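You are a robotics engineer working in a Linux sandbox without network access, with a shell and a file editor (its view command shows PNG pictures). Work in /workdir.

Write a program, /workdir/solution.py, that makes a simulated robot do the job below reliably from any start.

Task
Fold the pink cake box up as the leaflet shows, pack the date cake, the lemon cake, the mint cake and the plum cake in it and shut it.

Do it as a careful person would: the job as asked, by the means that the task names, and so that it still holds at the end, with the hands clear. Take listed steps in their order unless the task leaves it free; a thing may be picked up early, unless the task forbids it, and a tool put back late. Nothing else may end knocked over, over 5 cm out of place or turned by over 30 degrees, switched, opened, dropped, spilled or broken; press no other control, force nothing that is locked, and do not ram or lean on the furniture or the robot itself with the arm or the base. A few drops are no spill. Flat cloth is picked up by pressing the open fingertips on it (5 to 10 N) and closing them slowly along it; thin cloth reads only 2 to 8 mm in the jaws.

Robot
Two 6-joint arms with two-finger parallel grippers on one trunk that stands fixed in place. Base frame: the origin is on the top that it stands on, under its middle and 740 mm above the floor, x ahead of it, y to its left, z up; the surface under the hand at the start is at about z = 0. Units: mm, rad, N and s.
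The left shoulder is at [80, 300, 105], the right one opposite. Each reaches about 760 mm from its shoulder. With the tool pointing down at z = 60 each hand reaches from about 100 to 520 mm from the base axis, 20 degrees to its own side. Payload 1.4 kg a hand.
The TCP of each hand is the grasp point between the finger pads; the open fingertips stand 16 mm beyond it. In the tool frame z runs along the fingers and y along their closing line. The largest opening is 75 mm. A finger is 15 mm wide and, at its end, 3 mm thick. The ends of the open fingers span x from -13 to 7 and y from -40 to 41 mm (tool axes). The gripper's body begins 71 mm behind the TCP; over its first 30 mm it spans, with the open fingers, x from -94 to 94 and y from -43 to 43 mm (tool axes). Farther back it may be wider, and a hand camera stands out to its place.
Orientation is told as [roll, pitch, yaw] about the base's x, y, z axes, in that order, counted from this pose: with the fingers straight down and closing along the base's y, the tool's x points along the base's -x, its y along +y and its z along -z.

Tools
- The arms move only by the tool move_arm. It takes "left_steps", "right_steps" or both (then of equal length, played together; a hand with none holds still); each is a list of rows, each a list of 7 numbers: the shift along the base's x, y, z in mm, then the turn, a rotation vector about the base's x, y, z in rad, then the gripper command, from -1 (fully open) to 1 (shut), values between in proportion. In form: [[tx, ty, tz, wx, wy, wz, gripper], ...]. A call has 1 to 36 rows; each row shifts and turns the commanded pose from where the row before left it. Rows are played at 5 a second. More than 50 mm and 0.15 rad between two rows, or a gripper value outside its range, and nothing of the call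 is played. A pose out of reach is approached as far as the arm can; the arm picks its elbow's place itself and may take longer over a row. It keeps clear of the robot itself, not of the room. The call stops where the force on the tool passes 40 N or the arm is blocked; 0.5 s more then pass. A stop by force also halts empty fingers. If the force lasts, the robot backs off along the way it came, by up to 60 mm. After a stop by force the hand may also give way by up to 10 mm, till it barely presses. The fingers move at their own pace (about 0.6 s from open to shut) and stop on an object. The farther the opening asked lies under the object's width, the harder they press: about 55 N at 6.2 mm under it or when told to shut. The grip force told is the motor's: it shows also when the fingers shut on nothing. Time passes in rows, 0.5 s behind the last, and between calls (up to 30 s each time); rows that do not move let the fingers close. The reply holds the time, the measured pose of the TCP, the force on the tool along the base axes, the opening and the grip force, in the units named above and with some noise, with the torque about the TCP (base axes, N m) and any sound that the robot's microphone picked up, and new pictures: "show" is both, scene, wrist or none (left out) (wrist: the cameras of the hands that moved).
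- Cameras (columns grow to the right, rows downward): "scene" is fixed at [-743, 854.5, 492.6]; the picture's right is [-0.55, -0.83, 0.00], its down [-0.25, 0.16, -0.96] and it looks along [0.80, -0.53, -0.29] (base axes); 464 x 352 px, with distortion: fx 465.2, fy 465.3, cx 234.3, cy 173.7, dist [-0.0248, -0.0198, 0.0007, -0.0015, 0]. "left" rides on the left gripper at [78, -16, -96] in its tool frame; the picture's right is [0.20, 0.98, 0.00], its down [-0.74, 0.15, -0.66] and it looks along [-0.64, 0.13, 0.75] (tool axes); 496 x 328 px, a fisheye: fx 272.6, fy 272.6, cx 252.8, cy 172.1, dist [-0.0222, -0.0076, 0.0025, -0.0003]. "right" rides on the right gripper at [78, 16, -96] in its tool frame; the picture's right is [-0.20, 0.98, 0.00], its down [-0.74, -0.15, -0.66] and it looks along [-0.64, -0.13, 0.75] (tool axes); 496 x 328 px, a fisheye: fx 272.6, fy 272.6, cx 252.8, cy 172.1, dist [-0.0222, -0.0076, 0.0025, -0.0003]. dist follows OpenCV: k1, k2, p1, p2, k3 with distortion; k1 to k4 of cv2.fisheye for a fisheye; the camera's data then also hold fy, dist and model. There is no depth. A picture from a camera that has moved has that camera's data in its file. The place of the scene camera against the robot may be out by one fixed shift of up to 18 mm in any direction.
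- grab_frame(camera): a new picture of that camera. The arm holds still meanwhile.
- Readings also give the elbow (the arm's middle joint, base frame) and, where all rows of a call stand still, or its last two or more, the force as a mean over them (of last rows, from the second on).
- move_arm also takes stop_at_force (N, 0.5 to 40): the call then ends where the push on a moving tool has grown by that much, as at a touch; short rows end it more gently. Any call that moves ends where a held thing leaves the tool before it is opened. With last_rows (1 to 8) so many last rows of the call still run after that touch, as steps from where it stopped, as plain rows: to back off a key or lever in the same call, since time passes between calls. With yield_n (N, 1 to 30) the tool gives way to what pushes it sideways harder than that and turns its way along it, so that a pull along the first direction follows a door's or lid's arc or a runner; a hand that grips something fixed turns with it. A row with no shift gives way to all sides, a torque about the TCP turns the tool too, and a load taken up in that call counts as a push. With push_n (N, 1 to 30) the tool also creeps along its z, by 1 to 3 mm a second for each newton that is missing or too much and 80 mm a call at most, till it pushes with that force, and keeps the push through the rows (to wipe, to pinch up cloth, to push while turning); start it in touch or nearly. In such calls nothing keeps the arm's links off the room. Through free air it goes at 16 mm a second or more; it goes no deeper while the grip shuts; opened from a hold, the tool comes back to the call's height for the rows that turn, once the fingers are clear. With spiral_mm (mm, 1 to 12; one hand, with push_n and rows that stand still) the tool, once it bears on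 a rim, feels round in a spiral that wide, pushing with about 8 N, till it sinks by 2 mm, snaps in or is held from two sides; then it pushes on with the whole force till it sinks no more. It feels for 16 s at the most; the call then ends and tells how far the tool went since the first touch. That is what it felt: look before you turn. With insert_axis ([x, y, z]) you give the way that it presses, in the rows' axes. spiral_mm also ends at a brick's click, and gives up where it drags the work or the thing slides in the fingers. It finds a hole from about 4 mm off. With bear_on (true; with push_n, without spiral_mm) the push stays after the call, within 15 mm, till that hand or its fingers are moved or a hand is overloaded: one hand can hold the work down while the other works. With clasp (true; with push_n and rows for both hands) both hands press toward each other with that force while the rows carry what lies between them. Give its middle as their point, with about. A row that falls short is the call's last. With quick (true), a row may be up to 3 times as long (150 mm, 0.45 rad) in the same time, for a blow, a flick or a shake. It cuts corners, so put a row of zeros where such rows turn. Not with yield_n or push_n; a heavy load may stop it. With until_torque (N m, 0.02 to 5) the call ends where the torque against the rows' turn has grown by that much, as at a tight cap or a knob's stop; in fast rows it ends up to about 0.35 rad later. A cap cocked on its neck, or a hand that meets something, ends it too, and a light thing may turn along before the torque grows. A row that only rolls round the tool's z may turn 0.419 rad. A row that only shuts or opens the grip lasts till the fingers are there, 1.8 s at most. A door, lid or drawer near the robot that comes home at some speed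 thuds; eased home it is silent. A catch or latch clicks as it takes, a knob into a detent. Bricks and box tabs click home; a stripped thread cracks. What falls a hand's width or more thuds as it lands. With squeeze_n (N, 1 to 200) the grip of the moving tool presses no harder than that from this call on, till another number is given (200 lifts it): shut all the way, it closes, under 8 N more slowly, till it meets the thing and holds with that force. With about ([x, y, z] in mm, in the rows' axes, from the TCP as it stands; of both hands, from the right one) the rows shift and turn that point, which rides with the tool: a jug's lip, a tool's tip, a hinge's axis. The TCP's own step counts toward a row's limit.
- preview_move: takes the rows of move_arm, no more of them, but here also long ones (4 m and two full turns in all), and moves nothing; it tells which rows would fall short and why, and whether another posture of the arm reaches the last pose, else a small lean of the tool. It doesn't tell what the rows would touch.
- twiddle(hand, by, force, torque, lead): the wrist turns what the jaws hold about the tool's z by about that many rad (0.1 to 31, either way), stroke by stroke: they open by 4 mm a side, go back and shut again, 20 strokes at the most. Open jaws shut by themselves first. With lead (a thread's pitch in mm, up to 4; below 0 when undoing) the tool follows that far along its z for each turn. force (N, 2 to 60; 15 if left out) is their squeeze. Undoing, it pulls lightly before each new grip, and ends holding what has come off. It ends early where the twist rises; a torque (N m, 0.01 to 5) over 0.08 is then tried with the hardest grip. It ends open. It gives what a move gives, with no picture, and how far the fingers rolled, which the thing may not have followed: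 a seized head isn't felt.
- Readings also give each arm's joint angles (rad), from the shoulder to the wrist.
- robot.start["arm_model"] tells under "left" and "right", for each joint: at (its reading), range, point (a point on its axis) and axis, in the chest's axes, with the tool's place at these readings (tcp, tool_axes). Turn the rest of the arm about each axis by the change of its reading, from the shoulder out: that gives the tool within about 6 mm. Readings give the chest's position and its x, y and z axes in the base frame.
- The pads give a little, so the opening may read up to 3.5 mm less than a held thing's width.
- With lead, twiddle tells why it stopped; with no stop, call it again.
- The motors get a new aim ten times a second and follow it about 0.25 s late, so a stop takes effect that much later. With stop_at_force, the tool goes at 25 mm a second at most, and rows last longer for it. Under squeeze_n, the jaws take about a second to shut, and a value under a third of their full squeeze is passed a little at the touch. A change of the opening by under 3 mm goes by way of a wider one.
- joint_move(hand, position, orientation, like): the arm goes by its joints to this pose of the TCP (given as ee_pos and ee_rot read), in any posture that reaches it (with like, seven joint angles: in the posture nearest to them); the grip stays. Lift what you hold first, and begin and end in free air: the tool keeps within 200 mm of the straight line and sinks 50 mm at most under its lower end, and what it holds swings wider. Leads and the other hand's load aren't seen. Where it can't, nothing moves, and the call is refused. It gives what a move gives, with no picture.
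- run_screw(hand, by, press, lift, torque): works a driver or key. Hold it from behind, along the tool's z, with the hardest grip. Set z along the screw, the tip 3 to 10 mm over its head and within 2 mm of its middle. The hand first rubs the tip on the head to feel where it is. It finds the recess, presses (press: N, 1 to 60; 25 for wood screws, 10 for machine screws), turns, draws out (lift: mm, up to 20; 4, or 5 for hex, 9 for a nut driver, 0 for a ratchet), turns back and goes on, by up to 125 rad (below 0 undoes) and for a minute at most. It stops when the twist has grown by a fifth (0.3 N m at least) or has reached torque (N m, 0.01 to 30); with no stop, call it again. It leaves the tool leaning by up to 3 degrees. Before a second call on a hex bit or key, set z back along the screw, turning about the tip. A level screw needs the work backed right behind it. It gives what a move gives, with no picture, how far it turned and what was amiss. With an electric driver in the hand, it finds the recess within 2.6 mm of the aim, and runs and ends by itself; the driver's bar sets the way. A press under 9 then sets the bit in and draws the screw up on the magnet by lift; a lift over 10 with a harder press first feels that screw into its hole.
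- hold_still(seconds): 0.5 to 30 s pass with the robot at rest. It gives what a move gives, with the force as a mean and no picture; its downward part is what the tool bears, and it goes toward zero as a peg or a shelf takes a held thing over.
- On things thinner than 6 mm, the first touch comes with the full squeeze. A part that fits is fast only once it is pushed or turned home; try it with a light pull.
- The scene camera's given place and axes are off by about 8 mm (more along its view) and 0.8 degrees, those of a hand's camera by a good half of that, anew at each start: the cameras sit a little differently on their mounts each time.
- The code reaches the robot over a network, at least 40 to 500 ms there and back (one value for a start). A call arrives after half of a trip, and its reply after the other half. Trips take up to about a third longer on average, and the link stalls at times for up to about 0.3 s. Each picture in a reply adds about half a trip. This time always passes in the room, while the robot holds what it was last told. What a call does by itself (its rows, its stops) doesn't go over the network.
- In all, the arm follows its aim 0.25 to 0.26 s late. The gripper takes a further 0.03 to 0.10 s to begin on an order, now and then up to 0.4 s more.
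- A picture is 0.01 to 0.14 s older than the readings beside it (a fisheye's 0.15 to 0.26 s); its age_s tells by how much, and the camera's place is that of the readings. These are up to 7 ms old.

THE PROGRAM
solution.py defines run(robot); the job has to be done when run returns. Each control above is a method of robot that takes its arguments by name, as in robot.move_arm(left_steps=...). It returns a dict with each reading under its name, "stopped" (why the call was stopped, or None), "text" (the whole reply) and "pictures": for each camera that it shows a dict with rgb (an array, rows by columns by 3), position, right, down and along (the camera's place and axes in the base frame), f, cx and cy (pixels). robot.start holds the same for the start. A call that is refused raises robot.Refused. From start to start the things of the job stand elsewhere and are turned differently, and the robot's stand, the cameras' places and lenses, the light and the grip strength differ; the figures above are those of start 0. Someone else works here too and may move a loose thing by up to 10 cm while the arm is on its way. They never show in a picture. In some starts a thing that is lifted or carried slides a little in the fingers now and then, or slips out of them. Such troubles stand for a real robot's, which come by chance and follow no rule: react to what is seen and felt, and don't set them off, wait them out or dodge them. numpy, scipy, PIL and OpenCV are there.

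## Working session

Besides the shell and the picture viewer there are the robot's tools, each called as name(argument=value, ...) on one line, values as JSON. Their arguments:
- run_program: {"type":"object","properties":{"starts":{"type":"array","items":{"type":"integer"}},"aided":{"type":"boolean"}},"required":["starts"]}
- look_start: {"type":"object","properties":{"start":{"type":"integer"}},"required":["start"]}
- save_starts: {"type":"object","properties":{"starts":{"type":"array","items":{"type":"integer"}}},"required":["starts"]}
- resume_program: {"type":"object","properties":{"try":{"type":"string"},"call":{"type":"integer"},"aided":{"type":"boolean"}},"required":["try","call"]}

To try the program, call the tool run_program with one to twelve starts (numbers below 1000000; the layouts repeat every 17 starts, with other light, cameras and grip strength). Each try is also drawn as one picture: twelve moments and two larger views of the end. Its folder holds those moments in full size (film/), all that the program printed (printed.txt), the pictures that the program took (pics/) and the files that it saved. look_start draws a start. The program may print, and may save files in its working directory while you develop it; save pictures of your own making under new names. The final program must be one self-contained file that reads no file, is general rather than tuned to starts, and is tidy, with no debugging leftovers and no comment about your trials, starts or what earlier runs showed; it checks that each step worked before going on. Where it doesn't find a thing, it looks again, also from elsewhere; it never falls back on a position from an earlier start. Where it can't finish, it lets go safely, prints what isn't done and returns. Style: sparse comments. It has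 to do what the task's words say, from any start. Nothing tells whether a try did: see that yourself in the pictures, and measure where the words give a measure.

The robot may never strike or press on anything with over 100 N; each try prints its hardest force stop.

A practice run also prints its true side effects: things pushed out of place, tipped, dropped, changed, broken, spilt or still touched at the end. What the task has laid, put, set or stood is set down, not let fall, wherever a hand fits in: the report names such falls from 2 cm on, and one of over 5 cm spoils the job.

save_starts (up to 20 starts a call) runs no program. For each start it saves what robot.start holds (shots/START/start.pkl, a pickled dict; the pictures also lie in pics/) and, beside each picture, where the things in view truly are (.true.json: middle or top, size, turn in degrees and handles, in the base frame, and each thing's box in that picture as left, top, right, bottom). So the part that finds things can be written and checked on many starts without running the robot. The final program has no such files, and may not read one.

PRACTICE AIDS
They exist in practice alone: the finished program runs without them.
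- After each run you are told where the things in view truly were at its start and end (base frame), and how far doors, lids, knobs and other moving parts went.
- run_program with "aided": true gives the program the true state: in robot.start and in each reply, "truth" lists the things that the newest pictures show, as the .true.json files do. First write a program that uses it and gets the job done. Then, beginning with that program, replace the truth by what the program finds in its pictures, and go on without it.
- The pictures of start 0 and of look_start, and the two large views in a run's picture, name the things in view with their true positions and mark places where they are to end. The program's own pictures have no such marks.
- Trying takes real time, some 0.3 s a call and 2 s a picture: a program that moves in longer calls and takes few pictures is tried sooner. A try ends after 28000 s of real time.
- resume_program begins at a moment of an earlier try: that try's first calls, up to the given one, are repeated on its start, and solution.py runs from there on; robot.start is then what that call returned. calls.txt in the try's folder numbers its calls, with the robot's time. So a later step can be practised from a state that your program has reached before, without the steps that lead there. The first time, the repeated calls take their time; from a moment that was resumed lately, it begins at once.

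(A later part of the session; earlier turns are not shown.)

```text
truly, parts that move: pink cake box right front ear turns from 90 (shut) to 0 (open) degrees: -0 at the start, -3.3 to 124.7 on the way, 89.6 at the end; pink cake box right side turns from 90 (shut) to 0 (open) degrees: 0 at the start, 0 to 136.1 on the way, 89.2 at the end; pink cake box front wall turns from 90 (shut) to 0 (open) degrees: -0 at the start, -0 to 90.5 on the way, 89.4 at the end; pink cake box wall top turns from 90 (shut) to 0 (open) degrees: -0 at the start, -0 to 98.4 on the way, 90 at the end; pink cake box inner wall turns from 90 (shut) to 0 (open) degrees: 0 at the start, -0.6 to 106.8 on the way, 89.1 at the end; pink cake box right back ear turns from 90 (shut) to 0 (open) degrees: 0 at the start, -3.2 to 162.3 on the way, 94 at the end; pink cake box back wall turns from 90 (shut) to 0 (open) degrees: -0 at the start, -1.8 to 57.1 on the way, 21.8 at the end; pink cake box left front ear turns from 90 (shut) to 0 (open) degrees: -0 at the start, -0 to 122.5 on the way, 89.6 at the end
28.]
   #303 see l 0.71 h0.3 (354,69,20) d(-1,5,-0.1)
   #315 see l 0.78 h0.3 (354,69,20) d(-2,3,0.3) wing+ 102(+1~1)
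 again fold_flap wing+ #315 t851 cpu118 
DONE fold_flap wing+ #315 t851 cpu118 {'bear+': 95, 'wing+': 102, 'bear-': 96}
  plan pry 1s (351,71,20) right z[ 0.2  0.  -1. ] x[ 1.  -0.   0.2] 14 12 hold [-230.   28.]
   #321 see r 0.79 h0.2 (354,69,20) d(-2,-0,-0.0)
   #325 see r 0.79 h0.7 (354,69,20) d(-3,-1,-0.1) wing- 12(-1~3)
   #329 see r 0.77 h0.3 (354,69,20) d(-3,-1,-0.2) wing- 45(+1~1)
  plan sweep 1s (352,67,20) right z[ 0.  -0.5 -0.9] x[ 1. -0.  0.] 19 hold [-230.   27.]
   #334 see r 0.86 h0.4 (354,69,20) d(-1,-2,-0.3)
   #342 see r 0.87 h0.2 (354,69,20) d(0,0,-0.5) wing- 90(+0~1)
 again fold_flap wing- #342 t914 cpu122 
DONE fold_flap wing- #342 t914 cpu122 {'bear+': 95, 'wing+': 102, 'bear-': 96, 'wing-': 90}
   #345 see l 0.91 h0.3 (354,69,20) d(-1,5,-0.3)
  slide (352,73,20) -> (385,67,28)
   #347 see l 0.91 h0.3 (383,68,28) d(0,5,-0.5)
  plan pry 10s (381,72,28) right z[ 0.3  0.1 -1. ] x[-1.   0.  -0.3] 14 12 hold [-192.   -0.]
   #352 see r 0.83 h0.2 (383,68,28) d(-2,4,-0.3)
   #356 see r 0.86 h0.3 (383,68,28) d(-2,4,-0.3) tuck 47(-0~1)
   #359 see l 0.91 h0.3 (383,68,28) d(-0,5,-0.5)
  slide (381,72,27) -> (400,63,26)
   #361 see l 0.91 h0.3 (400,63,27) d(0,4,-1.1)
  plan sweep 5s (398,66,26) left z[ 0.  -0.3 -1. ] x[-0.  -1.   0.3] 12 hold [-212.  -25.]
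   #365 see l 0.67 h0.3 (400,63,27) d(-2,1,-1.0)
   #377 see l 0.71 h0.3 (400,63,27) d(-2,0,-1.2) tuck 73(+2~1)
 again fold_flap tuck #377 t1018 cpu145 
DONE fold_flap tuck #377 t1018 cpu145 {'bear+': 95, 'wing+': 102, 'bear-': 96, 'wing-': 90, 'tuck': 73}
  plan fold_back 0s (398,62,26) left z[ 0.  -0.3 -0.9] x[ 0.   0.9 -0.3] 62 25 
   #381 see l 0.76 h0.3 (400,63,27) d(2,1,-1.4)
   #385 see l 0.82 h0.4 (401,65,26) d(3,1,-0.9) back 23(-0~2)
 again fold_back back #385 t1054 cpu149 
   #387 see l 0.91 h0.3 (401,65,26) d(2,4,-0.7)
  slide (401,70,25) -> (405,72,16)
   #389 see l 0.92 h0.3 (403,72,17) d(-1,2,-0.6)
  plan fold_back 11s (402,74,16) right 80 (65, 20) -90 8 hold [34. 26.]
   #393 see r 0.66 h0.4 (403,72,17) d(-2,2,-0.4)
   #397 see r 0.77 h0.4 (399,73,16) d(1,-3,-1.2) back 22(-10~1)?
 again fold_back back #397 t1108 cpu164 
  plan fold_back 28s (400,71,15) right 80 (70, 45) -90 7 hold [ 34. -52.]
   #402 see r 0.67 h0.5 (399,73,16) d(1,-0,-0.8)
   #406 see r 0.79 h0.3 (399,71,17) d(-0,-2,-1.2) back 22(-17~1)? wing- 80(+14~2)
 again fold_back back #406 t1169 cpu195

start 38: the program did not end by itself; ended at 1280 s after 446 calls; force stops 0; side effects: none; picture: runs/124_start38/film.png
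truly, at the start (base frame, mm): pink cake box middle [244.0, 221.0, 2.0], turned 113.0 degrees; date cake middle [619.0, 128.0, 20.0], turned -176.0 degrees; pink cake box inside top [243.0, 221.0, 3.0], turned 113.0 degrees; lemon cake middle [529.0, 128.0, 20.0], turned 180.0 degrees; mint cake middle [529.0, 38.0, 20.0], turned -176.0 degrees; plum cake middle [619.0, 38.0, 20.0], turned 172.0 degrees; pink cake box inner wall middle [396.0, 286.0, 2.0], turned to 0.0 degrees (shut 90.0, open 0.0); pink cake box wall top middle [371.0, 276.0, 2.0], turned to -0.0 degrees (shut 90.0, open 0.0); pink cake box front wall middle [346.0, 265.0, 2.0], turned to -0.0 degrees (shut 90.0, open 0.0); pink cake box right front ear middle [306.0, 363.0, 2.0], turned to -0.0 degrees (shut 90.0, open 0.0); pink cake box left front ear middle [389.0, 169.0, 2.0], turned to -0.0 degrees (shut 90.0, open 0.0); pink cake box right side middle [203.0, 319.0, 2.0], turned to 0.0 degrees (shut 90.0, open 0.0); pink cake box left side middle [286.0, 124.0, 2.0], turned to 0.0 degrees (shut 90.0, open 0.0); cake box leaflet middle [605.0, -155.0, 133.0], turned 177.0 degrees; cake board middle [574.0, 83.0, 5.0], turned 180.0 degrees; pink cake box back wall middle [142.0, 178.0, 2.0], turned to -0.0 degrees (shut 90.0, open 0.0)
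truly, at the end (base frame, mm): pink cake box middle [357.0, 135.0, 2.0], turned 132.0 degrees; date cake middle [619.0, 128.0, 20.0], turned -176.0 degrees; pink cake box inside top [356.0, 134.0, 3.0], turned 132.0 degrees; lemon cake middle [529.0, 128.0, 20.0], turned 180.0 degrees; mint cake middle [529.0, 38.0, 20.0], turned -176.0 degrees; plum cake middle [619.0, 38.0, 20.0], turned 172.0 degrees; pink cake box wall top middle [420.0, 191.0, 50.0], turned to 88.6 degrees (shut 90.0, open 0.0); pink cake box inner wall middle [417.0, 188.0, 26.0], turned to 90.6 degrees (shut 90.0, open 0.0); pink cake box front wall middle [422.0, 193.0, 26.0], turned to 89.4 degrees (shut 90.0, open 0.0); pink cake box right front ear middle [384.0, 230.0, 26.0], turned to 89.6 degrees (shut 90.0, open 0.0); pink cake box right side middle [303.0, 196.0, 26.0], turned to 89.3 degrees (shut 90.0, open 0.0); pink cake box left side middle [412.0, 74.0, 26.0], turned to 89.3 degrees (shut 90.0, open 0.0); pink cake box right back ear middle [260.0, 122.0, 26.0], turned to 94.3 degrees (shut 90.0, open 0.0); pink cake box left back ear middle [332.0, 39.0, 26.0], turned to 89.6 degrees (shut 90.0, open 0.0); pink cake box back wall middle [276.0, 63.0, 12.0], turned to 25.6 degrees (shut 90.0, open 0.0); cake board middle [574.0, 83.0, 5.0], turned 180.0 degrees
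truly, parts that move: pink cake box inner wall turns from 90 (shut) to 0 (open) degrees: 0 at the start, -0.7 to 106.6 on the way, 90.6 at the end; pink cake box wall top turns from 90 (shut) to 0 (open) degrees: -0 at the start, -0.6 to 99 on the way, 88.6 at the end; pink cake box front wall turns from 90 (shut) to 0 (open) degrees: -0 at the start, -0 to 90.6 on the way, 89.4 at the end; pink cake box right front ear turns from 90 (shut) to 0 (open) degrees: -0 at the start, -3.7 to 125.8 on the way, 89.6 at the end; pink cake box left front ear turns from 90 (shut) to 0 (open) degrees: -0 at the start, -2.1 to 125.5 on the way, 89.6 at the end; pink cake box right side turns from 90 (shut) to 0 (open) degrees: 0 at the start, 0 to 136.3 on the way, 89.3 at the end; pink cake box left side turns from 90 (shut) to 0 (open) degrees: 0 at the start, 0 to 135.4 on the way, 89.3 at the end; pink cake box back wall turns from 90 (shut) to 0 (open) degrees: -0 at the start, -2.6 to 62.9 on the way, 25.6 at the end
 the left, the arm would meet the robot's body ['fold_flap', 'pry', 'begin', 'hold', 'follow', 'play']
   #367 see l 0.82 h0.2 (334,43,14) d(5,-2,-0.0)
   #369 see l 0.65 h0.3 (334,43,14) d(0,3,-0.1)
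  slide (333,46,14) -> (348,39,16)
   #371 see l 0.66 h0.3 (339,42,15) d(-1,4,0.1)
  plan pry 5s (337,45,15) right z[ 0.2  0.  -1. ] x[ 1.  -0.   0.2] 14 16 hold [-230.    7.]
   #373 left hand out of reach, approached as far as the arm can: row 12 (row 12: the arm would meet the robot's body; short by 35.0 mm and 0.122 rad)
   #375 see r 0.70 h0.6 (339,41,15) d(-3,3,1.2)
   #379 see r 0.74 h1.0 (339,41,15) d(-4,-0,0.8) wing- 4(-0~4)
   #381 see r 0.79 h0.2 (339,41,15) d(-1,1,1.1) wing- 4(-1~1)
   #386 see r 0.73 h0.4 (338,42,15) d(-2,-1,0.7) wing- 35(-2~2)
   #387 left hand out of reach, approached as far as the arm can: row 2 (row 2: the arm would meet the robot's body; short by 6.0 mm and 0.017 rad)
  plan sweep 1s (336,40,16) right z[ 0.3 -0.5 -0.8] x[0.9 0.2 0.3] 18 hold [-205.   27.]
   #392 see r 0.77 h0.3 (338,43,15) d(-4,-1,0.1)
   #399 see r 0.81 h0.3 (338,43,15) d(-4,-0,-0.2) wing- 99(+2~1)
 again fold_flap wing- #399 t1124 cpu136 
DONE fold_flap wing- #399 t1124 cpu136 {'bear-': 90, 'wing-': 99, 'bear+': 95, 'wing+': 92}
   #402 see l 0.75 h0.3 (338,43,15) d(-1,2,0.3)
  slide (336,45,15) -> (339,104,37)
   #404 see l 0.65 h0.3 (339,109,36) d(-1,3,0.8)
  plan pry 7s (336,111,37) right z[ 0.3  0.1 -1. ] x[-1.   0.  -0.3] 12 6 hold [-192.   -0.]
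   #409 see r 0.82 h0.2 (339,109,36) d(1,2,1.2)
   #413 see r 0.83 h0.4 (339,109,36) d(1,1,1.2) tuck 20(-2~2)
   #417 see r 0.87 h0.3 (339,109,36) d(1,1,1.2) tuck 54(+1~1)
   #420 see l 0.82 h0.3 (339,109,36) d(1,2,1.0)
  slide (339,111,37) -> (350,130,42)
   #422 see l 0.66 h0.3 (348,132,41) d(-1,3,0.9)
   #423 see l 0.66 h0.3 (348,132,41) d(-2,3,0.9)
  slide (345,133,42) -> (352,133,43)
   #425 see l 0.87 h0.3 (355,132,42) d(-1,2,0.9)
  plan sweep 6s (353,133,43) left z[-0.3 -0.2 -0.9] x[-0.  -1.   0.3] 14 hold [-192.   -0.]
   #429 see l 0.81 h0.3 (354,132,42) d(-1,-1,1.3)
   #438 see l 0.81 h0.3 (354,132,42) d(-0,-2,1.2) tuck 75(+2~1)
 again fold_flap tuck #438 t1242 cpu157 
DONE fold_flap tuck #438 t1242 cpu157 {'bear-': 90, 'wing-': 99, 'bear+': 95, 'wing+': 92, 'tuck': 75}
  plan fold_back 0s (355,130,43) left z[ 0.  -0.3 -0.9] x[ 0.   0.9 -0.3] 62 15 
   #442 see l 0.71 h0.4 (354,132,42) d(3,-0,0.7)
   #446 see l 0.74 h0.4 (357,135,42) d(3,-1,0.4) back 26(+0~1)
 again fold_back back #446 t1279 cpu161

start 29: the program ran to its end; ended at 1383 s after 459 calls; force stops 1, the hardest at 40 N; side effects: none; picture: runs/124_start29/film.png
truly, at the start (base frame, mm): pink cake box middle [307.0, 170.0, 2.0], turned 53.0 degrees; date cake middle [594.0, 312.0, 20.0], turned -103.0 degrees; pink cake box inside top [305.0, 171.0, 3.0], turned 53.0 degrees; lemon cake middle [567.0, 226.0, 20.0], turned -107.0 degrees; mint cake middle [653.0, 199.0, 20.0], turned -103.0 degrees; plum cake middle [680.0, 285.0, 20.0], turned -115.0 degrees; pink cake box right side middle [371.0, 254.0, 2.0], turned to 0.0 degrees (shut 90.0, open 0.0); pink cake box right back ear middle [283.0, 321.0, 2.0], turned to 0.0 degrees (shut 90.0, open 0.0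); pink cake box right front ear middle [460.0, 186.0, 2.0], turned to -0.0 degrees (shut 90.0, open 0.0); cake box leaflet middle [559.0, -163.0, 133.0], turned 174.0 degrees; pink cake box back wall middle [219.0, 237.0, 2.0], turned to -0.0 degrees (shut 90.0, open 0.0); pink cake box front wall middle [395.0, 103.0, 2.0], turned to -0.0 degrees (shut 90.0, open 0.0); pink cake box wall top middle [417.0, 87.0, 2.0], turned to -0.0 degrees (shut 90.0, open 0.0); pink cake box right lid wing middle [190.0, 379.0, 2.0], turned to 0.0 degrees (shut 90.0, open 0.0); pink cake box inner wall middle [438.0, 70.0, 2.0], turned to 0.0 degrees (shut 90.0, open 0.0); cake board middle [623.0, 256.0, 5.0], turned -107.0 degrees
truly, at the end (base frame, mm): pink cake box middle [422.0, 147.0, 2.0], turned 116.0 degrees; pink cake box inside top [421.0, 146.0, 3.0], turned 116.0 degrees; lemon cake middle [437.0, 190.0, 14.0], turned -154.0 degrees; pink cake box right lid wing middle [385.0, 215.0, 31.0], turned to 88.3 degrees (shut 90.0, open 0.0); pink cake box right side middle [387.0, 220.0, 26.0], turned to 89.6 degrees (shut 90.0, open 0.0); pink cake box wall top middle [498.0, 183.0, 50.0], turned to 84.3 degrees (shut 90.0, open 0.0); pink cake box lid middle [416.0, 144.0, 49.0], turned to 92.5 degrees (shut 90.0, open 0.0); pink cake box lid flap middle [490.0, 179.0, 30.0], turned to 87.2 degrees (shut 90.0, open 0.0); pink cake box inner wall middle [494.0, 181.0, 27.0], turned to 94.8 degrees (shut 90.0, open 0.0); pink cake box front wall middle [500.0, 184.0, 26.0], turned to 89.4 degrees (shut 90.0, open 0.0); pink cake box back wall middle [343.0, 108.0, 26.0], turned to 87.6 degrees (shut 90.0, open 0.0); pink cake box left side middle [458.0, 73.0, 26.0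], turned to 89.6 degrees (shut 90.0, open 0.0); cake board middle [623.0, 256.0, 5.0], turned -107.0 degrees; cake box leaflet middle [559.0, -163.0, 133.0], turned 174.0 degrees
truly, parts that move: pink cake box right side turns from 90 (shut) to 0 (open) degrees: 0 at the start, 0 to 132.5 on the way, 89.6 at the end; pink cake box right back ear turns from 90 (shut) to 0 (open) degrees: 0 at the start, 0 to 162.8 on the way, 91.7 at the end; pink cake box right front ear turns from 90 (shut) to 0 (open) degrees: -0 at the start, -0 to 124.9 on the way, 89.6 at the end; pink cake box back wall turns from 90 (shut) to 0 (open) degrees: -0 at the start, -3.1 to 90.7 on the way, 87.6 at the end; pink cake box front wall turns from 90 (shut) to 0 (open) degrees: -0 at the start, -5.2 to 90.5 on the way, 89.4 at the end; pink cake box wall top turns from 90 (shut) to 0 (open) degrees: -0 at the start, -0.2 to 98.1 on the way, 84.3 at the end; pink cake box right lid wing turns from 90 (shut) to 0 (open) degrees: 0 at the start, 0 to 162.5 on the way, 88.3 at the end; pink cake box inner wall turns from 90 (shut) to 0 (open) degrees: 0 at the start, 0 to 112.8 on the way, 94.8 at the end

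start 30: the program ran to its end; ended at 1193 s after 455 calls; force stops 1, the hardest at 40 N; side effects: none; picture: runs/124_start30/film.png
truly, at the start (base frame, mm): pink cake box middle [282.0, -128.0, 2.0], turned 26.0 degrees; date cake middle [620.0, -426.0, 20.0], turned -172.0 degrees; pink cake box inside top [281.0, -127.0, 3.0], turned 26.0 degrees; lemon cake middle [530.0, -432.0, 20.0], turned -176.0 degrees; mint cake middle [537.0, -522.0, 20.0], turned -172.0 degrees; plum cake middle [626.0, -516.0, 20.0], turned 176.0 degrees; pink cake box inner wall middle [355.0, -276.0, 2.0], turned to 0.0 degrees (shut 90.0, open 0.0); pink cake box wall top middle [343.0, -252.0, 2.0], turned to -0.0 degrees (shut 90.0, open 0.0); pink cake box front wall middle [331.0, -227.0, 2.0], turned to -0.0 degrees (shut 90.0, open 0.0); pink cake box right front ear middle [427.0, -182.0, 2.0], turned to -0.0 degrees (shut 90.0, open 0.0); pink cake box left front ear middle [238.0, -276.0, 2.0], turned to -0.0 degrees (shut 90.0, open 0.0); pink cake box right side middle [377.0, -81.0, 2.0], turned to 0.0 degrees (shut 90.0, open 0.0); pink cake box right lid wing middle [270.0, 111.0, 2.0], turned to 0.0 degrees (shut 90.0, open 0.0); pink cake box left side middle [187.0, -175.0, 2.0], turned to 0.0 degrees (shut 90.0, open 0.0); cake board middle [578.0, -474.0, 5.0], turned -176.0 degrees; pink cake box right back ear middle [327.0, 18.0, 2.0], turned to 0.0 degrees (shut 90.0, open 0.0)
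truly, at the end (base frame, mm): pink cake box middle [332.0, -122.0, 2.0], turned 24.0 degrees; pink cake box inside top [331.0, -121.0, 3.0], turned 24.0 degrees; pink cake box wall top middle [366.0, -199.0, 50.0], turned to 91.1 degrees (shut 90.0, open 0.0); pink cake box front wall middle [367.0, -202.0, 26.0], turned to 89.4 degrees (shut 90.0, open 0.0); pink cake box back wall middle [296.0, -42.0, 26.0], turned to 87.5 degrees (shut 90.0, open 0.0); pink cake box left front ear middle [318.0, -220.0, 26.0], turned to 89.6 degrees (shut 90.0, open 0.0); pink cake box inner wall middle [364.0, -195.0, 26.0], turned to 88.1 degrees (shut 90.0, open 0.0); pink cake box lid flap middle [363.0, -191.0, 23.0], turned to 84.9 degrees (shut 90.0, open 0.0); pink cake box lid middle [329.0, -116.0, 46.0], turned to 94.8 degrees (shut 90.0, open 0.0); pink cake box right lid wing middle [400.0, -87.0, 28.0], turned to 92.6 degrees (shut 90.0, open 0.0); pink cake box right side middle [406.0, -89.0, 26.0], turned to 89.6 degrees (shut 90.0, open 0.0); pink cake box left side middle [257.0, -156.0, 26.0], turned to 89.6 degrees (shut 90.0, open 0.0); pink cake box left lid wing middle [261.0, -149.0, 28.0], turned to 95.0 degrees (shut 90.0, open 0.0); cake board middle [578.0, -474.0, 5.0], turned -176.0 degrees; cake box leaflet middle [220.0, -560.0, 133.0], turned 120.0 degrees
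truly, parts that move: pink cake box inner wall turns from 90 (shut) to 0 (open) degrees: 0 at the start, -0.9 to 106.7 on the way, 88.1 at the end; pink cake box wall top turns from 90 (shut) to 0 (open) degrees: -0 at the start, -0.6 to 98.2 on the way, 91.1 at the end; pink cake box front wall turns from 90 (shut) to 0 (open) degrees: -0 at the start, -9.3 to 91.1 on the way, 89.4 at the end; pink cake box right front ear turns from 90 (shut) to 0 (open) degrees: -0 at the start, -0.4 to 124.3 on the way, 89.6 at the end; pink cake box left front ear turns from 90 (shut) to 0 (open) degrees: -0 at the start, -1.8 to 124.4 on the way, 89.6 at the end; pink cake box right side turns from 90 (shut) to 0 (open) degrees: 0 at the start, 0 to 134.4 on the way, 89.6 at the end; pink cake box right lid wing turns from 90 (shut) to 0 (open) degrees: 0 at the start, 0 to 158 on the way, 92.6 at the end; pink cake box left side turns from 90 (shut) to 0 (open) degrees: 0 at the start, 0 to 135.2 on the way, 89.6 at the end

start 18: the program ran to its end; ended at 1503 s after 475 calls; force stops 0; side effects: none; picture: runs/124_start18/film.png
truly, at the start (base frame, mm): pink cake box middle [316.0, 192.0, 2.0], turned 103.0 degrees; date cake middle [674.0, 112.0, 20.0], turned 104.0 degrees; pink cake box inside top [314.0, 192.0, 3.0], turned 103.0 degrees; lemon cake middle [659.0, 201.0, 20.0], turned 100.0 degrees; mint cake middle [570.0, 185.0, 20.0], turned 104.0 degrees; plum cake middle [585.0, 97.0, 20.0], turned 92.0 degrees; pink cake box right front ear middle [402.0, 320.0, 2.0], turned to -0.0 degrees (shut 90.0, open 0.0); pink cake box front wall middle [424.0, 217.0, 2.0], turned to -0.0 degrees (shut 90.0, open 0.0); pink cake box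 wall top middle [451.0, 223.0, 2.0], turned to -0.0 degrees (shut 90.0, open 0.0); pink cake box inner wall middle [477.0, 230.0, 2.0], turned to 0.0 degrees (shut 90.0, open 0.0); pink cake box right side middle [292.0, 295.0, 2.0], turned to 0.0 degrees (shut 90.0, open 0.0); pink cake box left front ear middle [449.0, 115.0, 2.0], turned to -0.0 degrees (shut 90.0, open 0.0); pink cake box right back ear middle [185.0, 270.0, 2.0], turned to 0.0 degrees (shut 90.0, open 0.0); pink cake box left side middle [340.0, 89.0, 2.0], turned to 0.0 degrees (shut 90.0, open 0.0); cake box leaflet middle [601.0, -169.0, 133.0], turned 166.0 degrees; pink cake box back wall middle [208.0, 167.0, 2.0], turned to -0.0 degrees (shut 90.0, open 0.0)
truly, at the end (base frame, mm): pink cake box middle [318.0, 167.0, 2.0], turned 153.0 degrees; pink cake box inside top [318.0, 165.0, 3.0], turned 153.0 degrees; pink cake box wall top middle [356.0, 241.0, 50.0], turned to 82.0 degrees (shut 90.0, open 0.0); pink cake box front wall middle [358.0, 244.0, 26.0], turned to 89.5 degrees (shut 90.0, open 0.0); pink cake box inner wall middle [355.0, 238.0, 27.0], turned to 97.0 degrees (shut 90.0, open 0.0); pink cake box lid flap middle [353.0, 234.0, 23.0], turned to 85.0 degrees (shut 90.0, open 0.0); pink cake box right front ear middle [310.0, 265.0, 26.0], turned to 89.6 degrees (shut 90.0, open 0.0); pink cake box lid middle [315.0, 160.0, 46.0], turned to 94.7 degrees (shut 90.0, open 0.0); pink cake box back wall middle [279.0, 89.0, 26.0], turned to 87.6 degrees (shut 90.0, open 0.0); pink cake box left side middle [391.0, 130.0, 26.0], turned to 89.6 degrees (shut 90.0, open 0.0); pink cake box right lid wing middle [251.0, 196.0, 28.0], turned to 101.5 degrees (shut 90.0,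 open 0.0); pink cake box right side middle [246.0, 204.0, 26.0], turned to 89.6 degrees (shut 90.0, open 0.0); pink cake box right back ear middle [232.0, 117.0, 26.0], turned to 89.8 degrees (shut 90.0, open 0.0); cake board middle [622.0, 149.0, 5.0], turned 100.0 degrees; cake box leaflet middle [601.0, -169.0, 133.0], turned 166.0 degrees
truly, parts that move: pink cake box right front ear turns from 90 (shut) to 0 (open) degrees: -0 at the start, -0 to 125.2 on the way, 89.6 at the end; pink cake box front wall turns from 90 (shut) to 0 (open) degrees: -0 at the start, -5 to 90.9 on the way, 89.5 at the end; pink cake box wall top turns from 90 (shut) to 0 (open) degrees: -0 at the start, -0.1 to 98.3 on the way, 82 at the end; pink cake box inner wall turns from 90 (shut) to 0 (open) degrees: 0 at the start, -0.9 to 108 on the way, 97 at the end; pink cake box right side turns from 90 (shut) to 0 (open) degrees: 0 at the start, 0 to 131.8 on the way, 89.6 at the end; pink cake box left front ear turns from 90 (shut) to 0 (open) degrees: -0 at the start, -1.5 to 124.8 on the way, 89.6 at the end; pink cake box right back ear turns from 90 (shut) to 0 (open) degrees: 0 at the start, 0 to 163.3 on the way, 89.8 at the end; pink cake box left side turns from 90 (shut) to 0 (open) degrees: 0 at the start, 0 to 135 on the way, 89.6 at the end

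start 23: the program ran to its end; ended at 1558 s after 538 calls; force stops 0; side effects: none; picture: runs/124_start23/film.png
truly, at the start (base frame, mm): pink cake box middle [332.0, 180.0, 2.0], turned 75.0 degrees; date cake middle [695.0, 226.0, 20.0], turned 164.0 degrees; pink cake box inside top [331.0, 180.0, 3.0], turned 75.0 degrees; lemon cake middle [610.0, 256.0, 20.0], turned 160.0 degrees; mint cake middle [580.0, 172.0, 20.0], turned 164.0 degrees; plum cake middle [664.0, 141.0, 20.0], turned 152.0 degrees; pink cake box right side middle [359.0, 282.0, 2.0], turned to 0.0 degrees (shut 90.0, open 0.0); pink cake box right front ear middle [468.0, 253.0, 2.0], turned to -0.0 degrees (shut 90.0, open 0.0); pink cake box right back ear middle [253.0, 310.0, 2.0], turned to 0.0 degrees (shut 90.0, open 0.0); pink cake box front wall middle [440.0, 151.0, 2.0], turned to -0.0 degrees (shut 90.0, open 0.0); pink cake box wall top middle [466.0, 144.0, 2.0], turned to -0.0 degrees (shut 90.0, open 0.0); pink cake box inner wall middle [492.0, 138.0, 2.0], turned to 0.0 degrees (shut 90.0, open 0.0); pink cake box back wall middle [225.0, 208.0, 2.0], turned to -0.0 degrees (shut 90.0, open 0.0); pink cake box left side middle [306.0, 77.0, 2.0], turned to 0.0 degrees (shut 90.0, open 0.0); pink cake box left front ear middle [414.0, 49.0, 2.0], turned to -0.0 degrees (shut 90.0, open 0.0); pink cake box right lid wing middle [144.0, 328.0, 2.0], turned to 0.0 degrees (shut 90.0, open 0.0)
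truly, at the end (base frame, mm): pink cake box middle [241.0, 153.0, 2.0], turned 179.0 degrees; pink cake box inside top [241.0, 151.0, 3.0], turned 179.0 degrees; pink cake box back wall middle [240.0, 65.0, 26.0], turned to 87.7 degrees (shut 90.0, open 0.0); pink cake box right back ear middle [185.0, 71.0, 26.0], turned to 89.6 degrees (shut 90.0, open 0.0); pink cake box wall top middle [243.0, 237.0, 50.0], turned to 90.5 degrees (shut 90.0, open 0.0); pink cake box front wall middle [243.0, 240.0, 26.0], turned to 89.4 degrees (shut 90.0, open 0.0); pink cake box inner wall middle [243.0, 233.0, 26.0], turned to 88.6 degrees (shut 90.0, open 0.0); pink cake box lid flap middle [243.0, 228.0, 23.0], turned to 85.1 degrees (shut 90.0, open 0.0); pink cake box right front ear middle [190.0, 237.0, 26.0], turned to 89.6 degrees (shut 90.0, open 0.0); pink cake box lid middle [241.0, 146.0, 46.0], turned to 94.6 degrees (shut 90.0, open 0.0); pink cake box right lid wing middle [166.0, 150.0, 28.0], turned to 94.0 degrees (shut 90.0, open 0.0); pink cake box left lid wing middle [319.0, 147.0, 28.0], turned to 89.3 degrees (shut 90.0, open 0.0); pink cake box right side middle [160.0, 154.0, 26.0], turned to 89.6 degrees (shut 90.0, open 0.0); pink cake box left side middle [323.0, 152.0, 26.0], turned to 89.6 degrees (shut 90.0, open 0.0); cake board middle [637.0, 199.0, 5.0], turned 160.0 degrees; cake box leaflet middle [612.0, -106.0, 133.0], turned 177.0 degrees
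truly, parts that move: pink cake box right side turns from 90 (shut) to 0 (open) degrees: 0 at the start, 0 to 139 on the way, 89.6 at the end; pink cake box right front ear turns from 90 (shut) to 0 (open) degrees: -0 at the start, -9.4 to 123.4 on the way, 89.6 at the end; pink cake box right back ear turns from 90 (shut) to 0 (open) degrees: 0 at the start, -9.4 to 162 on the way, 89.6 at the end; pink cake box front wall turns from 90 (shut) to 0 (open) degrees: -0 at the start, -9.1 to 91 on the way, 89.4 at the end; pink cake box wall top turns from 90 (shut) to 0 (open) degrees: -0 at the start, -0.5 to 97.6 on the way, 90.5 at the end; pink cake box inner wall turns from 90 (shut) to 0 (open) degrees: 0 at the start, -0.7 to 110.1 on the way, 88.6 at the end; pink cake box back wall turns from 90 (shut) to 0 (open) degrees: -0 at the start, -1.4 to 90.6 on the way, 87.7 at the end; pink cake box left side turns from 90 (shut) to 0 (open) degrees: 0 at the start, 0 to 135.3 on the way, 89.6 at the end

start 24: the program did not end by itself; ended at 1014 s after 342 calls; force stops 0; side effects: none; picture: runs/124_start24/film.png
truly, at the start (base frame, mm): pink cake box middle [223.0, 171.0, 2.0], turned 86.0 degrees; date cake middle [605.0, 178.0, 20.0], turned -116.0 degrees; pink cake box inside top [222.0, 171.0, 3.0], turned 86.0 degrees; lemon cake middle [560.0, 101.0, 20.0], turned -120.0 degrees; mint cake middle [637.0, 55.0, 20.0], turned -116.0 degrees; plum cake middle [683.0, 133.0, 20.0], turned -128.0 degrees; pink cake box right front ear middle [344.0, 268.0, 2.0], turned to -0.0 degrees (shut 90.0, open 0.0); pink cake box inner wall middle [388.0, 158.0, 2.0], turned to 0.0 degrees (shut 90.0, open 0.0); pink cake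 box wall top middle [361.0, 160.0, 2.0], turned to -0.0 degrees (shut 90.0, open 0.0); pink cake box front wall middle [334.0, 162.0, 2.0], turned to -0.0 degrees (shut 90.0, open 0.0); pink cake box right side middle [232.0, 276.0, 2.0], turned to 0.0 degrees (shut 90.0, open 0.0); pink cake box left front ear middle [327.0, 57.0, 2.0], turned to -0.0 degrees (shut 90.0, open 0.0); cake box leaflet middle [639.0, -145.0, 133.0], turned -179.0 degrees; cake board middle [621.0, 117.0, 5.0], turned -120.0 degrees; pink cake box left side middle [215.0, 66.0, 2.0], turned to 0.0 degrees (shut 90.0, open 0.0); pink cake box back wall middle [113.0, 180.0, 2.0], turned to -0.0 degrees (shut 90.0, open 0.0)
truly, at the end (base frame, mm): pink cake box middle [397.0, 74.0, 2.0], turned 106.0 degrees; date cake middle [605.0, 178.0, 20.0], turned -116.0 degrees; pink cake box inside top [395.0, 74.0, 3.0], turned 106.0 degrees; lemon cake middle [560.0, 101.0, 20.0], turned -120.0 degrees; mint cake middle [637.0, 55.0, 20.0], turned -116.0 degrees; plum cake middle [683.0, 133.0, 20.0], turned -128.0 degrees; pink cake box left side middle [420.0, -4.0, 26.0], turned to 88.9 degrees (shut 90.0, open 0.0); pink cake box wall top middle [477.0, 98.0, 50.0], turned to 85.0 degrees (shut 90.0, open 0.0); pink cake box left lid wing middle [228.0, -55.0, 65.0], turned to 94.2 degrees (shut 90.0, open 0.0); pink cake box inner wall middle [473.0, 97.0, 26.0], turned to 94.1 degrees (shut 90.0, open 0.0); pink cake box front wall middle [480.0, 99.0, 26.0], turned to 89.4 degrees (shut 90.0, open 0.0); pink cake box lid flap middle [139.0, -2.0, 107.0], turned to 75.2 degrees (shut 90.0, open 0.0); pink cake box lid middle [201.0, 16.0, 47.0], turned to 25.9 degrees (shut 90.0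, open 0.0); pink cake box right front ear middle [462.0, 148.0, 26.0], turned to 89.6 degrees (shut 90.0, open 0.0); pink cake box left back ear middle [335.0, -2.0, 26.0], turned to 95.3 degrees (shut 90.0, open 0.0); pink cake box right side middle [374.0, 153.0, 26.0], turned to 88.9 degrees (shut 90.0, open 0.0)
truly, parts that move: pink cake box right front ear turns from 90 (shut) to 0 (open) degrees: -0 at the start, -0 to 124.7 on the way, 89.6 at the end; pink cake box inner wall turns from 90 (shut) to 0 (open) degrees: 0 at the start, 0 to 106.7 on the way, 94.1 at the end; pink cake box wall top turns from 90 (shut) to 0 (open) degrees: -0 at the start, -0.3 to 98.7 on the way, 85 at the end; pink cake box front wall turns from 90 (shut) to 0 (open) degrees: -0 at the start, -10.3 to 90.6 on the way, 89.4 at the end; pink cake box right side turns from 90 (shut) to 0 (open) degrees: 0 at the start, 0 to 133.5 on the way, 88.9 at the end; pink cake box left front ear turns from 90 (shut) to 0 (open) degrees: -0 at the start, -2.8 to 124.3 on the way, 89.6 at the end; pink cake box left side turns from 90 (shut) to 0 (open) degrees: 0 at the start, 0 to 135.9 on the way, 88.9 at the end; pink cake box back wall turns from 90 (shut) to 0 (open) degrees: -0 at the start, -3.8 to 60.7 on the way, 22.6 at the end
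 
DONE fold_flap wing+ #242 t690 cpu119 {'inner': 94, 'top': 85, 'bear-': 95, 'bear+': 94, 'wing+': 94}
  plan pry 0s (340,34,15) right z[ 0.2  0.  -1. ] x[ 1.  -0.   0.2] 14 9 hold [-230.   28.]
   #248 see r 0.74 h0.3 (341,32,14) d(-3,-2,0.7)
   #252 see r 0.74 h1.0 (341,32,14) d(-4,-3,0.5) wing- 4(-0~4)
   #256 see r 0.75 h0.5 (341,32,14) d(-4,-4,0.4) wing- 24(-3~2)
   #260 see r 0.74 h0.3 (341,32,14) d(-4,-4,0.4) wing- 52(+1~1)
  plan sweep 0s (338,27,14) right z[ 0.3 -0.5 -0.8] x[0.9 0.2 0.3] 20 hold [-230.   28.]
   #266 see r 0.79 h0.4 (341,32,14) d(-4,-4,0.2)
   #275 see r 0.76 h0.4 (341,32,14) d(-3,-2,-0.1) wing- 97(+1~1)
 again fold_flap wing- #275 t762 cpu123 
DONE fold_flap wing- #275 t762 cpu123 {'inner': 94, 'top': 85, 'bear-': 95, 'wing-': 97, 'bear+': 94, 'wing+': 94}
   #278 see l 0.66 h0.3 (341,32,14) d(-3,6,0.6)
  slide (336,37,15) -> (406,32,19)
   #280 see l 0.76 h0.3 (407,39,19) d(-2,5,0.8)
  plan pry 6s (403,43,20) right z[ 0.3  0.1 -1. ] x[-1.   0.  -0.3] 14 5 hold [-192.    0.]
   #285 see r 0.84 h0.2 (406,38,19) d(2,5,1.2)
   #289 see r 0.83 h0.4 (406,38,19) d(2,4,1.1) tuck 15(-1~2)
   #293 see r 0.84 h0.3 (406,38,19) d(2,4,1.1) tuck 56(+1~1)
   #296 see l 0.77 h0.3 (406,38,19) d(0,6,1.0)
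  slide (404,44,20) -> (400,18,20)
   #298 see l 0.65 h0.3 (398,25,21) d(-4,7,-0.2)
  plan sweep 5s (392,30,21) left z[ 0.  -0.3 -1. ] x[-0.  -1.   0.3] 12 hold [-192.    0.]
   #303 see l 0.77 h0.3 (398,25,21) d(-0,2,0.4)
   #312 see l 0.79 h0.2 (398,25,21) d(1,1,0.2) tuck 75(+2~1)
 again fold_flap tuck #312 t863 cpu139 
DONE fold_flap tuck #312 t863 cpu139 {'inner': 94, 'top': 85, 'bear-': 95, 'wing-': 97, 'bear+': 94, 'wing+': 94, 'tuck': 75}
  plan fold_back 0s (398,26,21) left z[ 0.  -0.3 -0.9] x[ 0.   0.9 -0.3] 62 25 
   #316 see l 0.75 h0.4 (398,25,21) d(5,0,-0.3)
   #320 see l 0.80 h0.3 (400,26,20) d(6,0,0.2) back -0(+24~1)?
 again fold_back back #320 t898 cpu143 
   #322 see l 0.72 h0.3 (400,26,20) d(1,5,0.5)
  slide (400,31,21) -> (407,75,17)
   #324 see l 0.80 h0.3 (401,73,16) d(-0,5,0.2)
  plan fold_back 10s (399,78,16) right 80 (65, 20) -90 8 hold [34. 26.]
   #328 see r 0.70 h0.5 (401,73,16) d(-1,7,0.8)
   #332 see r 0.72 h0.4 (397,76,16) d(-1,-2,-0.7) back 23(-13~1)?
 again fold_back back #332 t948 cpu154 
  plan fold_back 36s (396,73,15) right 80 (70, 45) -90 9 hold [ 34. -52.]
   #337 see r 0.63 h0.5 (397,75,16) d(-0,0,-0.3)
   #341 see r 0.73 h0.4 (397,74,16) d(-1,-1,0.1) back 23(-21~2)?
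 again fold_back back #341 t1010 cpu192

start 25: the program ran to its end; ended at 1439 s after 460 calls; force stops 0; side effects: none; picture: runs/124_start25/film.png
truly, at the start (base frame, mm): pink cake box middle [260.0, 208.0, 2.0], turned 112.0 degrees; date cake middle [609.0, 244.0, 20.0], turned -133.0 degrees; pink cake box inside top [258.0, 207.0, 3.0], turned 112.0 degrees; lemon cake middle [543.0, 183.0, 20.0], turned -137.0 degrees; mint cake middle [604.0, 117.0, 20.0], turned -133.0 degrees; plum cake middle [670.0, 178.0, 20.0], turned -145.0 degrees; pink cake box inner wall middle [414.0, 269.0, 2.0], turned to 0.0 degrees (shut 90.0, open 0.0); pink cake box wall top middle [389.0, 259.0, 2.0], turned to -0.0 degrees (shut 90.0, open 0.0); pink cake box front wall middle [363.0, 249.0, 2.0], turned to -0.0 degrees (shut 90.0, open 0.0); pink cake box right front ear middle [326.0, 347.0, 2.0], turned to -0.0 degrees (shut 90.0, open 0.0); cake box leaflet middle [506.0, -169.0, 133.0], turned 169.0 degrees; pink cake box left front ear middle [403.0, 151.0, 2.0], turned to -0.0 degrees (shut 90.0, open 0.0); pink cake box right side middle [221.0, 306.0, 2.0], turned to 0.0 degrees (shut 90.0, open 0.0); pink cake box left side middle [299.0, 110.0, 2.0], turned to 0.0 degrees (shut 90.0, open 0.0); cake board middle [606.0, 180.0, 5.0], turned -137.0 degrees; pink cake box back wall middle [157.0, 167.0, 2.0], turned to -0.0 degrees (shut 90.0, open 0.0)
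truly, at the end (base frame, mm): pink cake box middle [342.0, 219.0, 2.0], turned 122.0 degrees; date cake middle [299.0, 227.0, 14.0], turned -152.0 degrees; pink cake box inside top [340.0, 218.0, 3.0], turned 122.0 degrees; lemon cake middle [350.0, 265.0, 14.0], turned -145.0 degrees; mint cake middle [604.0, 117.0, 20.0], turned -133.0 degrees; plum cake middle [670.0, 178.0, 20.0], turned -145.0 degrees; pink cake box right side middle [298.0, 288.0, 26.0], turned to 89.1 degrees (shut 90.0, open 0.0); pink cake box right back ear middle [242.0, 221.0, 26.0], turned to 90.2 degrees (shut 90.0, open 0.0); pink cake box left lid wing middle [248.0, 71.0, 113.0], turned to 96.8 degrees (shut 90.0, open 0.0); pink cake box lid flap middle [167.0, 109.0, 179.0], turned to 77.8 degrees (shut 90.0, open 0.0); pink cake box right lid wing middle [168.0, 199.0, 113.0], turned to 93.3 degrees (shut 90.0, open 0.0); pink cake box lid middle [197.0, 128.0, 99.0], turned to 12.1 degrees (shut 90.0, open 0.0); pink cake box back wall middle [253.0, 163.0, 18.0], turned to 41.5 degrees (shut 90.0, open 0.0); pink cake box wall top middle [413.0, 263.0, 50.0], turned to 89.2 degrees (shut 90.0, open 0.0); pink cake box inner wall middle [409.0, 261.0, 26.0], turned to 89.9 degrees (shut 90.0, open 0.0); pink cake box left back ear middle [303.0, 129.0, 26.0], turned to 94.6 degrees (shut 90.0, open 0.0)
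truly, parts that move: pink cake box inner wall turns from 90 (shut) to 0 (open) degrees: 0 at the start, -0.9 to 107.8 on the way, 89.9 at the end; pink cake box wall top turns from 90 (shut) to 0 (open) degrees: -0 at the start, -0 to 97.7 on the way, 89.2 at the end; pink cake box front wall turns from 90 (shut) to 0 (open) degrees: -0 at the start, -3.1 to 90.5 on the way, 89.4 at the end; pink cake box right front ear turns from 90 (shut) to 0 (open) degrees: -0 at the start, -2.8 to 125.2 on the way, 89.6 at the end; pink cake box left front ear turns from 90 (shut) to 0 (open) degrees: -0 at the start, -0.5 to 125.4 on the way, 89.6 at the end; pink cake box right side turns from 90 (shut) to 0 (open) degrees: 0 at the start, 0 to 135.8 on the way, 89.1 at the end; pink cake box left side turns from 90 (shut) to 0 (open) degrees: 0 at the start, 0 to 134.4 on the way, 89.2 at the end; pink cake box back wall turns from 90 (shut) to 0 (open) degrees: -0 at the start, -2.3 to 63.8 on the way, 41.5 at the end

start 26: the program ran to its end; ended at 1599 s after 513 calls; force stops 0; side effects: none; picture: runs/124_start26/film.png
truly, at the start (base frame, mm): pink cake box middle [318.0, 141.0, 2.0], turned 95.0 degrees; date cake middle [647.0, 58.0, 20.0], turned 87.0 degrees; pink cake box inside top [316.0, 141.0, 3.0], turned 95.0 degrees; lemon cake middle [659.0, 147.0, 20.0], turned 83.0 degrees; mint cake middle [569.0, 159.0, 20.0], turned 87.0 degrees; plum cake middle [558.0, 69.0, 20.0], turned 75.0 degrees; pink cake box right front ear middle [421.0, 255.0, 2.0], turned to -0.0 degrees (shut 90.0, open 0.0); pink cake box right side middle [309.0, 246.0, 2.0], turned to 0.0 degrees (shut 90.0, open 0.0); pink cake box front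 wall middle [428.0, 150.0, 2.0], turned to -0.0 degrees (shut 90.0, open 0.0); pink cake box wall top middle [456.0, 152.0, 2.0], turned to -0.0 degrees (shut 90.0, open 0.0); cake box leaflet middle [535.0, -162.0, 133.0], turned 174.0 degrees; pink cake box inner wall middle [483.0, 154.0, 2.0], turned to 0.0 degrees (shut 90.0, open 0.0); pink cake box right back ear middle [200.0, 237.0, 2.0], turned to 0.0 degrees (shut 90.0, open 0.0); pink cake box back wall middle [208.0, 132.0, 2.0], turned to -0.0 degrees (shut 90.0, open 0.0); pink cake box left front ear middle [439.0, 45.0, 2.0], turned to -0.0 degrees (shut 90.0, open 0.0); pink cake box left side middle [327.0, 36.0, 2.0], turned to 0.0 degrees (shut 90.0, open 0.0)
truly, at the end (base frame, mm): pink cake box middle [362.0, 210.0, 2.0], turned 118.0 degrees; pink cake box right front ear middle [411.0, 295.0, 26.0], turned to 89.6 degrees (shut 90.0, open 0.0); pink cake box wall top middle [436.0, 249.0, 50.0], turned to 81.2 degrees (shut 90.0, open 0.0); pink cake box right lid wing middle [322.0, 277.0, 29.0], turned to 90.2 degrees (shut 90.0, open 0.0); pink cake box right side middle [324.0, 283.0, 26.0], turned to 89.6 degrees (shut 90.0, open 0.0); pink cake box lid flap middle [428.0, 245.0, 27.0], turned to 86.6 degrees (shut 90.0, open 0.0); pink cake box inner wall middle [432.0, 247.0, 27.0], turned to 97.9 degrees (shut 90.0, open 0.0); pink cake box lid middle [356.0, 207.0, 48.0], turned to 93.2 degrees (shut 90.0, open 0.0); pink cake box front wall middle [439.0, 251.0, 26.0], turned to 89.5 degrees (shut 90.0, open 0.0); pink cake box left lid wing middle [394.0, 140.0, 29.0], turned to 89.7 degrees (shut 90.0, open 0.0); pink cake box back wall middle [284.0, 170.0, 26.0], turned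 to 87.9 degrees (shut 90.0, open 0.0); pink cake box left side middle [399.0, 138.0, 26.0], turned to 89.6 degrees (shut 90.0, open 0.0); pink cake box left back ear middle [314.0, 124.0, 26.0], turned to 92.8 degrees (shut 90.0, open 0.0); cake box leaflet middle [535.0, -162.0, 133.0], turned 174.0 degrees; cake board middle [608.0, 108.0, 5.0], turned 83.0 degrees
truly, parts that move: pink cake box right front ear turns from 90 (shut) to 0 (open) degrees: -0 at the start, -1 to 124.5 on the way, 89.6 at the end; pink cake box right side turns from 90 (shut) to 0 (open) degrees: 0 at the start, 0 to 134.7 on the way, 89.6 at the end; pink cake box front wall turns from 90 (shut) to 0 (open) degrees: -0 at the start, -0.1 to 90.5 on the way, 89.5 at the end; pink cake box wall top turns from 90 (shut) to 0 (open) degrees: -0 at the start, -0.5 to 96.3 on the way, 81.2 at the end; pink cake box inner wall turns from 90 (shut) to 0 (open) degrees: 0 at the start, -1 to 106.4 on the way, 97.9 at the end; pink cake box right back ear turns from 90 (shut) to 0 (open) degrees: 0 at the start, -0.9 to 162.7 on the way, 94.5 at the end; pink cake box back wall turns from 90 (shut) to 0 (open) degrees: -0 at the start, -6.5 to 90.7 on the way, 87.9 at the end; pink cake box left front ear turns from 90 (shut) to 0 (open) degrees: -0 at the start, -0.5 to 124.4 on the way, 89.6 at the end

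start 28: the program ran to its end; ended at 1671 s after 501 calls; force stops 0; side effects: none; picture: runs/124_start28/film.png
truly, at the start (base frame, mm): pink cake box middle [267.0, 225.0, 2.0], turned 101.0 degrees; date cake middle [712.0, 123.0, 20.0], turned 78.0 degrees; pink cake box inside top [265.0, 225.0, 3.0], turned 101.0 degrees; lemon cake middle [737.0, 210.0, 20.0], turned 74.0 degrees; mint cake middle [650.0, 235.0, 20.0], turned 78.0 degrees; plum cake middle [625.0, 149.0, 20.0], turned 66.0 degrees; pink cake box wall top middle [402.0, 251.0, 2.0], turned to -0.0 degrees (shut 90.0, open 0.0); pink cake box inner wall middle [429.0, 256.0, 2.0], turned to 0.0 degrees (shut 90.0, open 0.0); pink cake box front wall middle [375.0, 246.0, 2.0], turned to -0.0 degrees (shut 90.0, open 0.0); pink cake box right front ear middle [357.0, 350.0, 2.0], turned to -0.0 degrees (shut 90.0, open 0.0); pink cake box left front ear middle [397.0, 143.0, 2.0], turned to -0.0 degrees (shut 90.0, open 0.0); pink cake box right side middle [247.0, 329.0, 2.0], turned to 0.0 degrees (shut 90.0, open 0.0); cake box leaflet middle [533.0, -152.0, 133.0], turned -170.0 degrees; pink cake box left side middle [286.0, 122.0, 2.0], turned to 0.0 degrees (shut 90.0, open 0.0); pink cake box back wall middle [158.0, 205.0, 2.0], turned to -0.0 degrees (shut 90.0, open 0.0); pink cake box right back ear middle [139.0, 308.0, 2.0], turned to 0.0 degrees (shut 90.0, open 0.0)
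truly, at the end (base frame, mm): pink cake box middle [435.0, 149.0, 2.0], turned 115.0 degrees; pink cake box right side middle [401.0, 223.0, 26.0], turned to 89.5 degrees (shut 90.0, open 0.0); pink cake box right lid wing middle [400.0, 216.0, 28.0], turned to 92.2 degrees (shut 90.0, open 0.0); pink cake box right front ear middle [489.0, 232.0, 26.0], turned to 89.6 degrees (shut 90.0, open 0.0); pink cake box lid middle [430.0, 146.0, 46.0], turned to 93.2 degrees (shut 90.0, open 0.0); pink cake box wall top middle [511.0, 184.0, 50.0], turned to 88.5 degrees (shut 90.0, open 0.0); pink cake box inner wall middle [508.0, 182.0, 26.0], turned to 90.7 degrees (shut 90.0, open 0.0); pink cake box front wall middle [514.0, 186.0, 26.0], turned to 89.4 degrees (shut 90.0, open 0.0); pink cake box back wall middle [357.0, 112.0, 26.0], turned to 89.2 degrees (shut 90.0, open 0.0); pink cake box left lid wing middle [465.0, 78.0, 28.0], turned to 92.4 degrees (shut 90.0, open 0.0); pink cake box left side middle [470.0, 75.0, 26.0], turned to 90.1 degrees (shut 90.0, open 0.0); cake box leaflet middle [533.0, -152.0, 133.0], turned -170.0 degrees; cake board middle [681.0, 179.0, 5.0], turned 74.0 degrees
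truly, parts that move: pink cake box wall top turns from 90 (shut) to 0 (open) degrees: -0 at the start, -0.5 to 98.1 on the way, 88.5 at the end; pink cake box inner wall turns from 90 (shut) to 0 (open) degrees: 0 at the start, 0 to 107.7 on the way, 90.7 at the end; pink cake box front wall turns from 90 (shut) to 0 (open) degrees: -0 at the start, -6.8 to 91.3 on the way, 89.4 at the end; pink cake box right front ear turns from 90 (shut) to 0 (open) degrees: -0 at the start, -1.4 to 124.7 on the way, 89.6 at the end; pink cake box left front ear turns from 90 (shut) to 0 (open) degrees: -0 at the start, -2.5 to 124.7 on the way, 89.6 at the end; pink cake box right side turns from 90 (shut) to 0 (open) degrees: 0 at the start, 0 to 135 on the way, 89.5 at the end; pink cake box left side turns from 90 (shut) to 0 (open) degrees: 0 at the start, 0 to 135.7 on the way, 90.1 at the end; pink cake box back wall turns from 90 (shut) to 0 (open) degrees: -0 at the start, -3.8 to 90.7 on the way, 89.2 at the end
```

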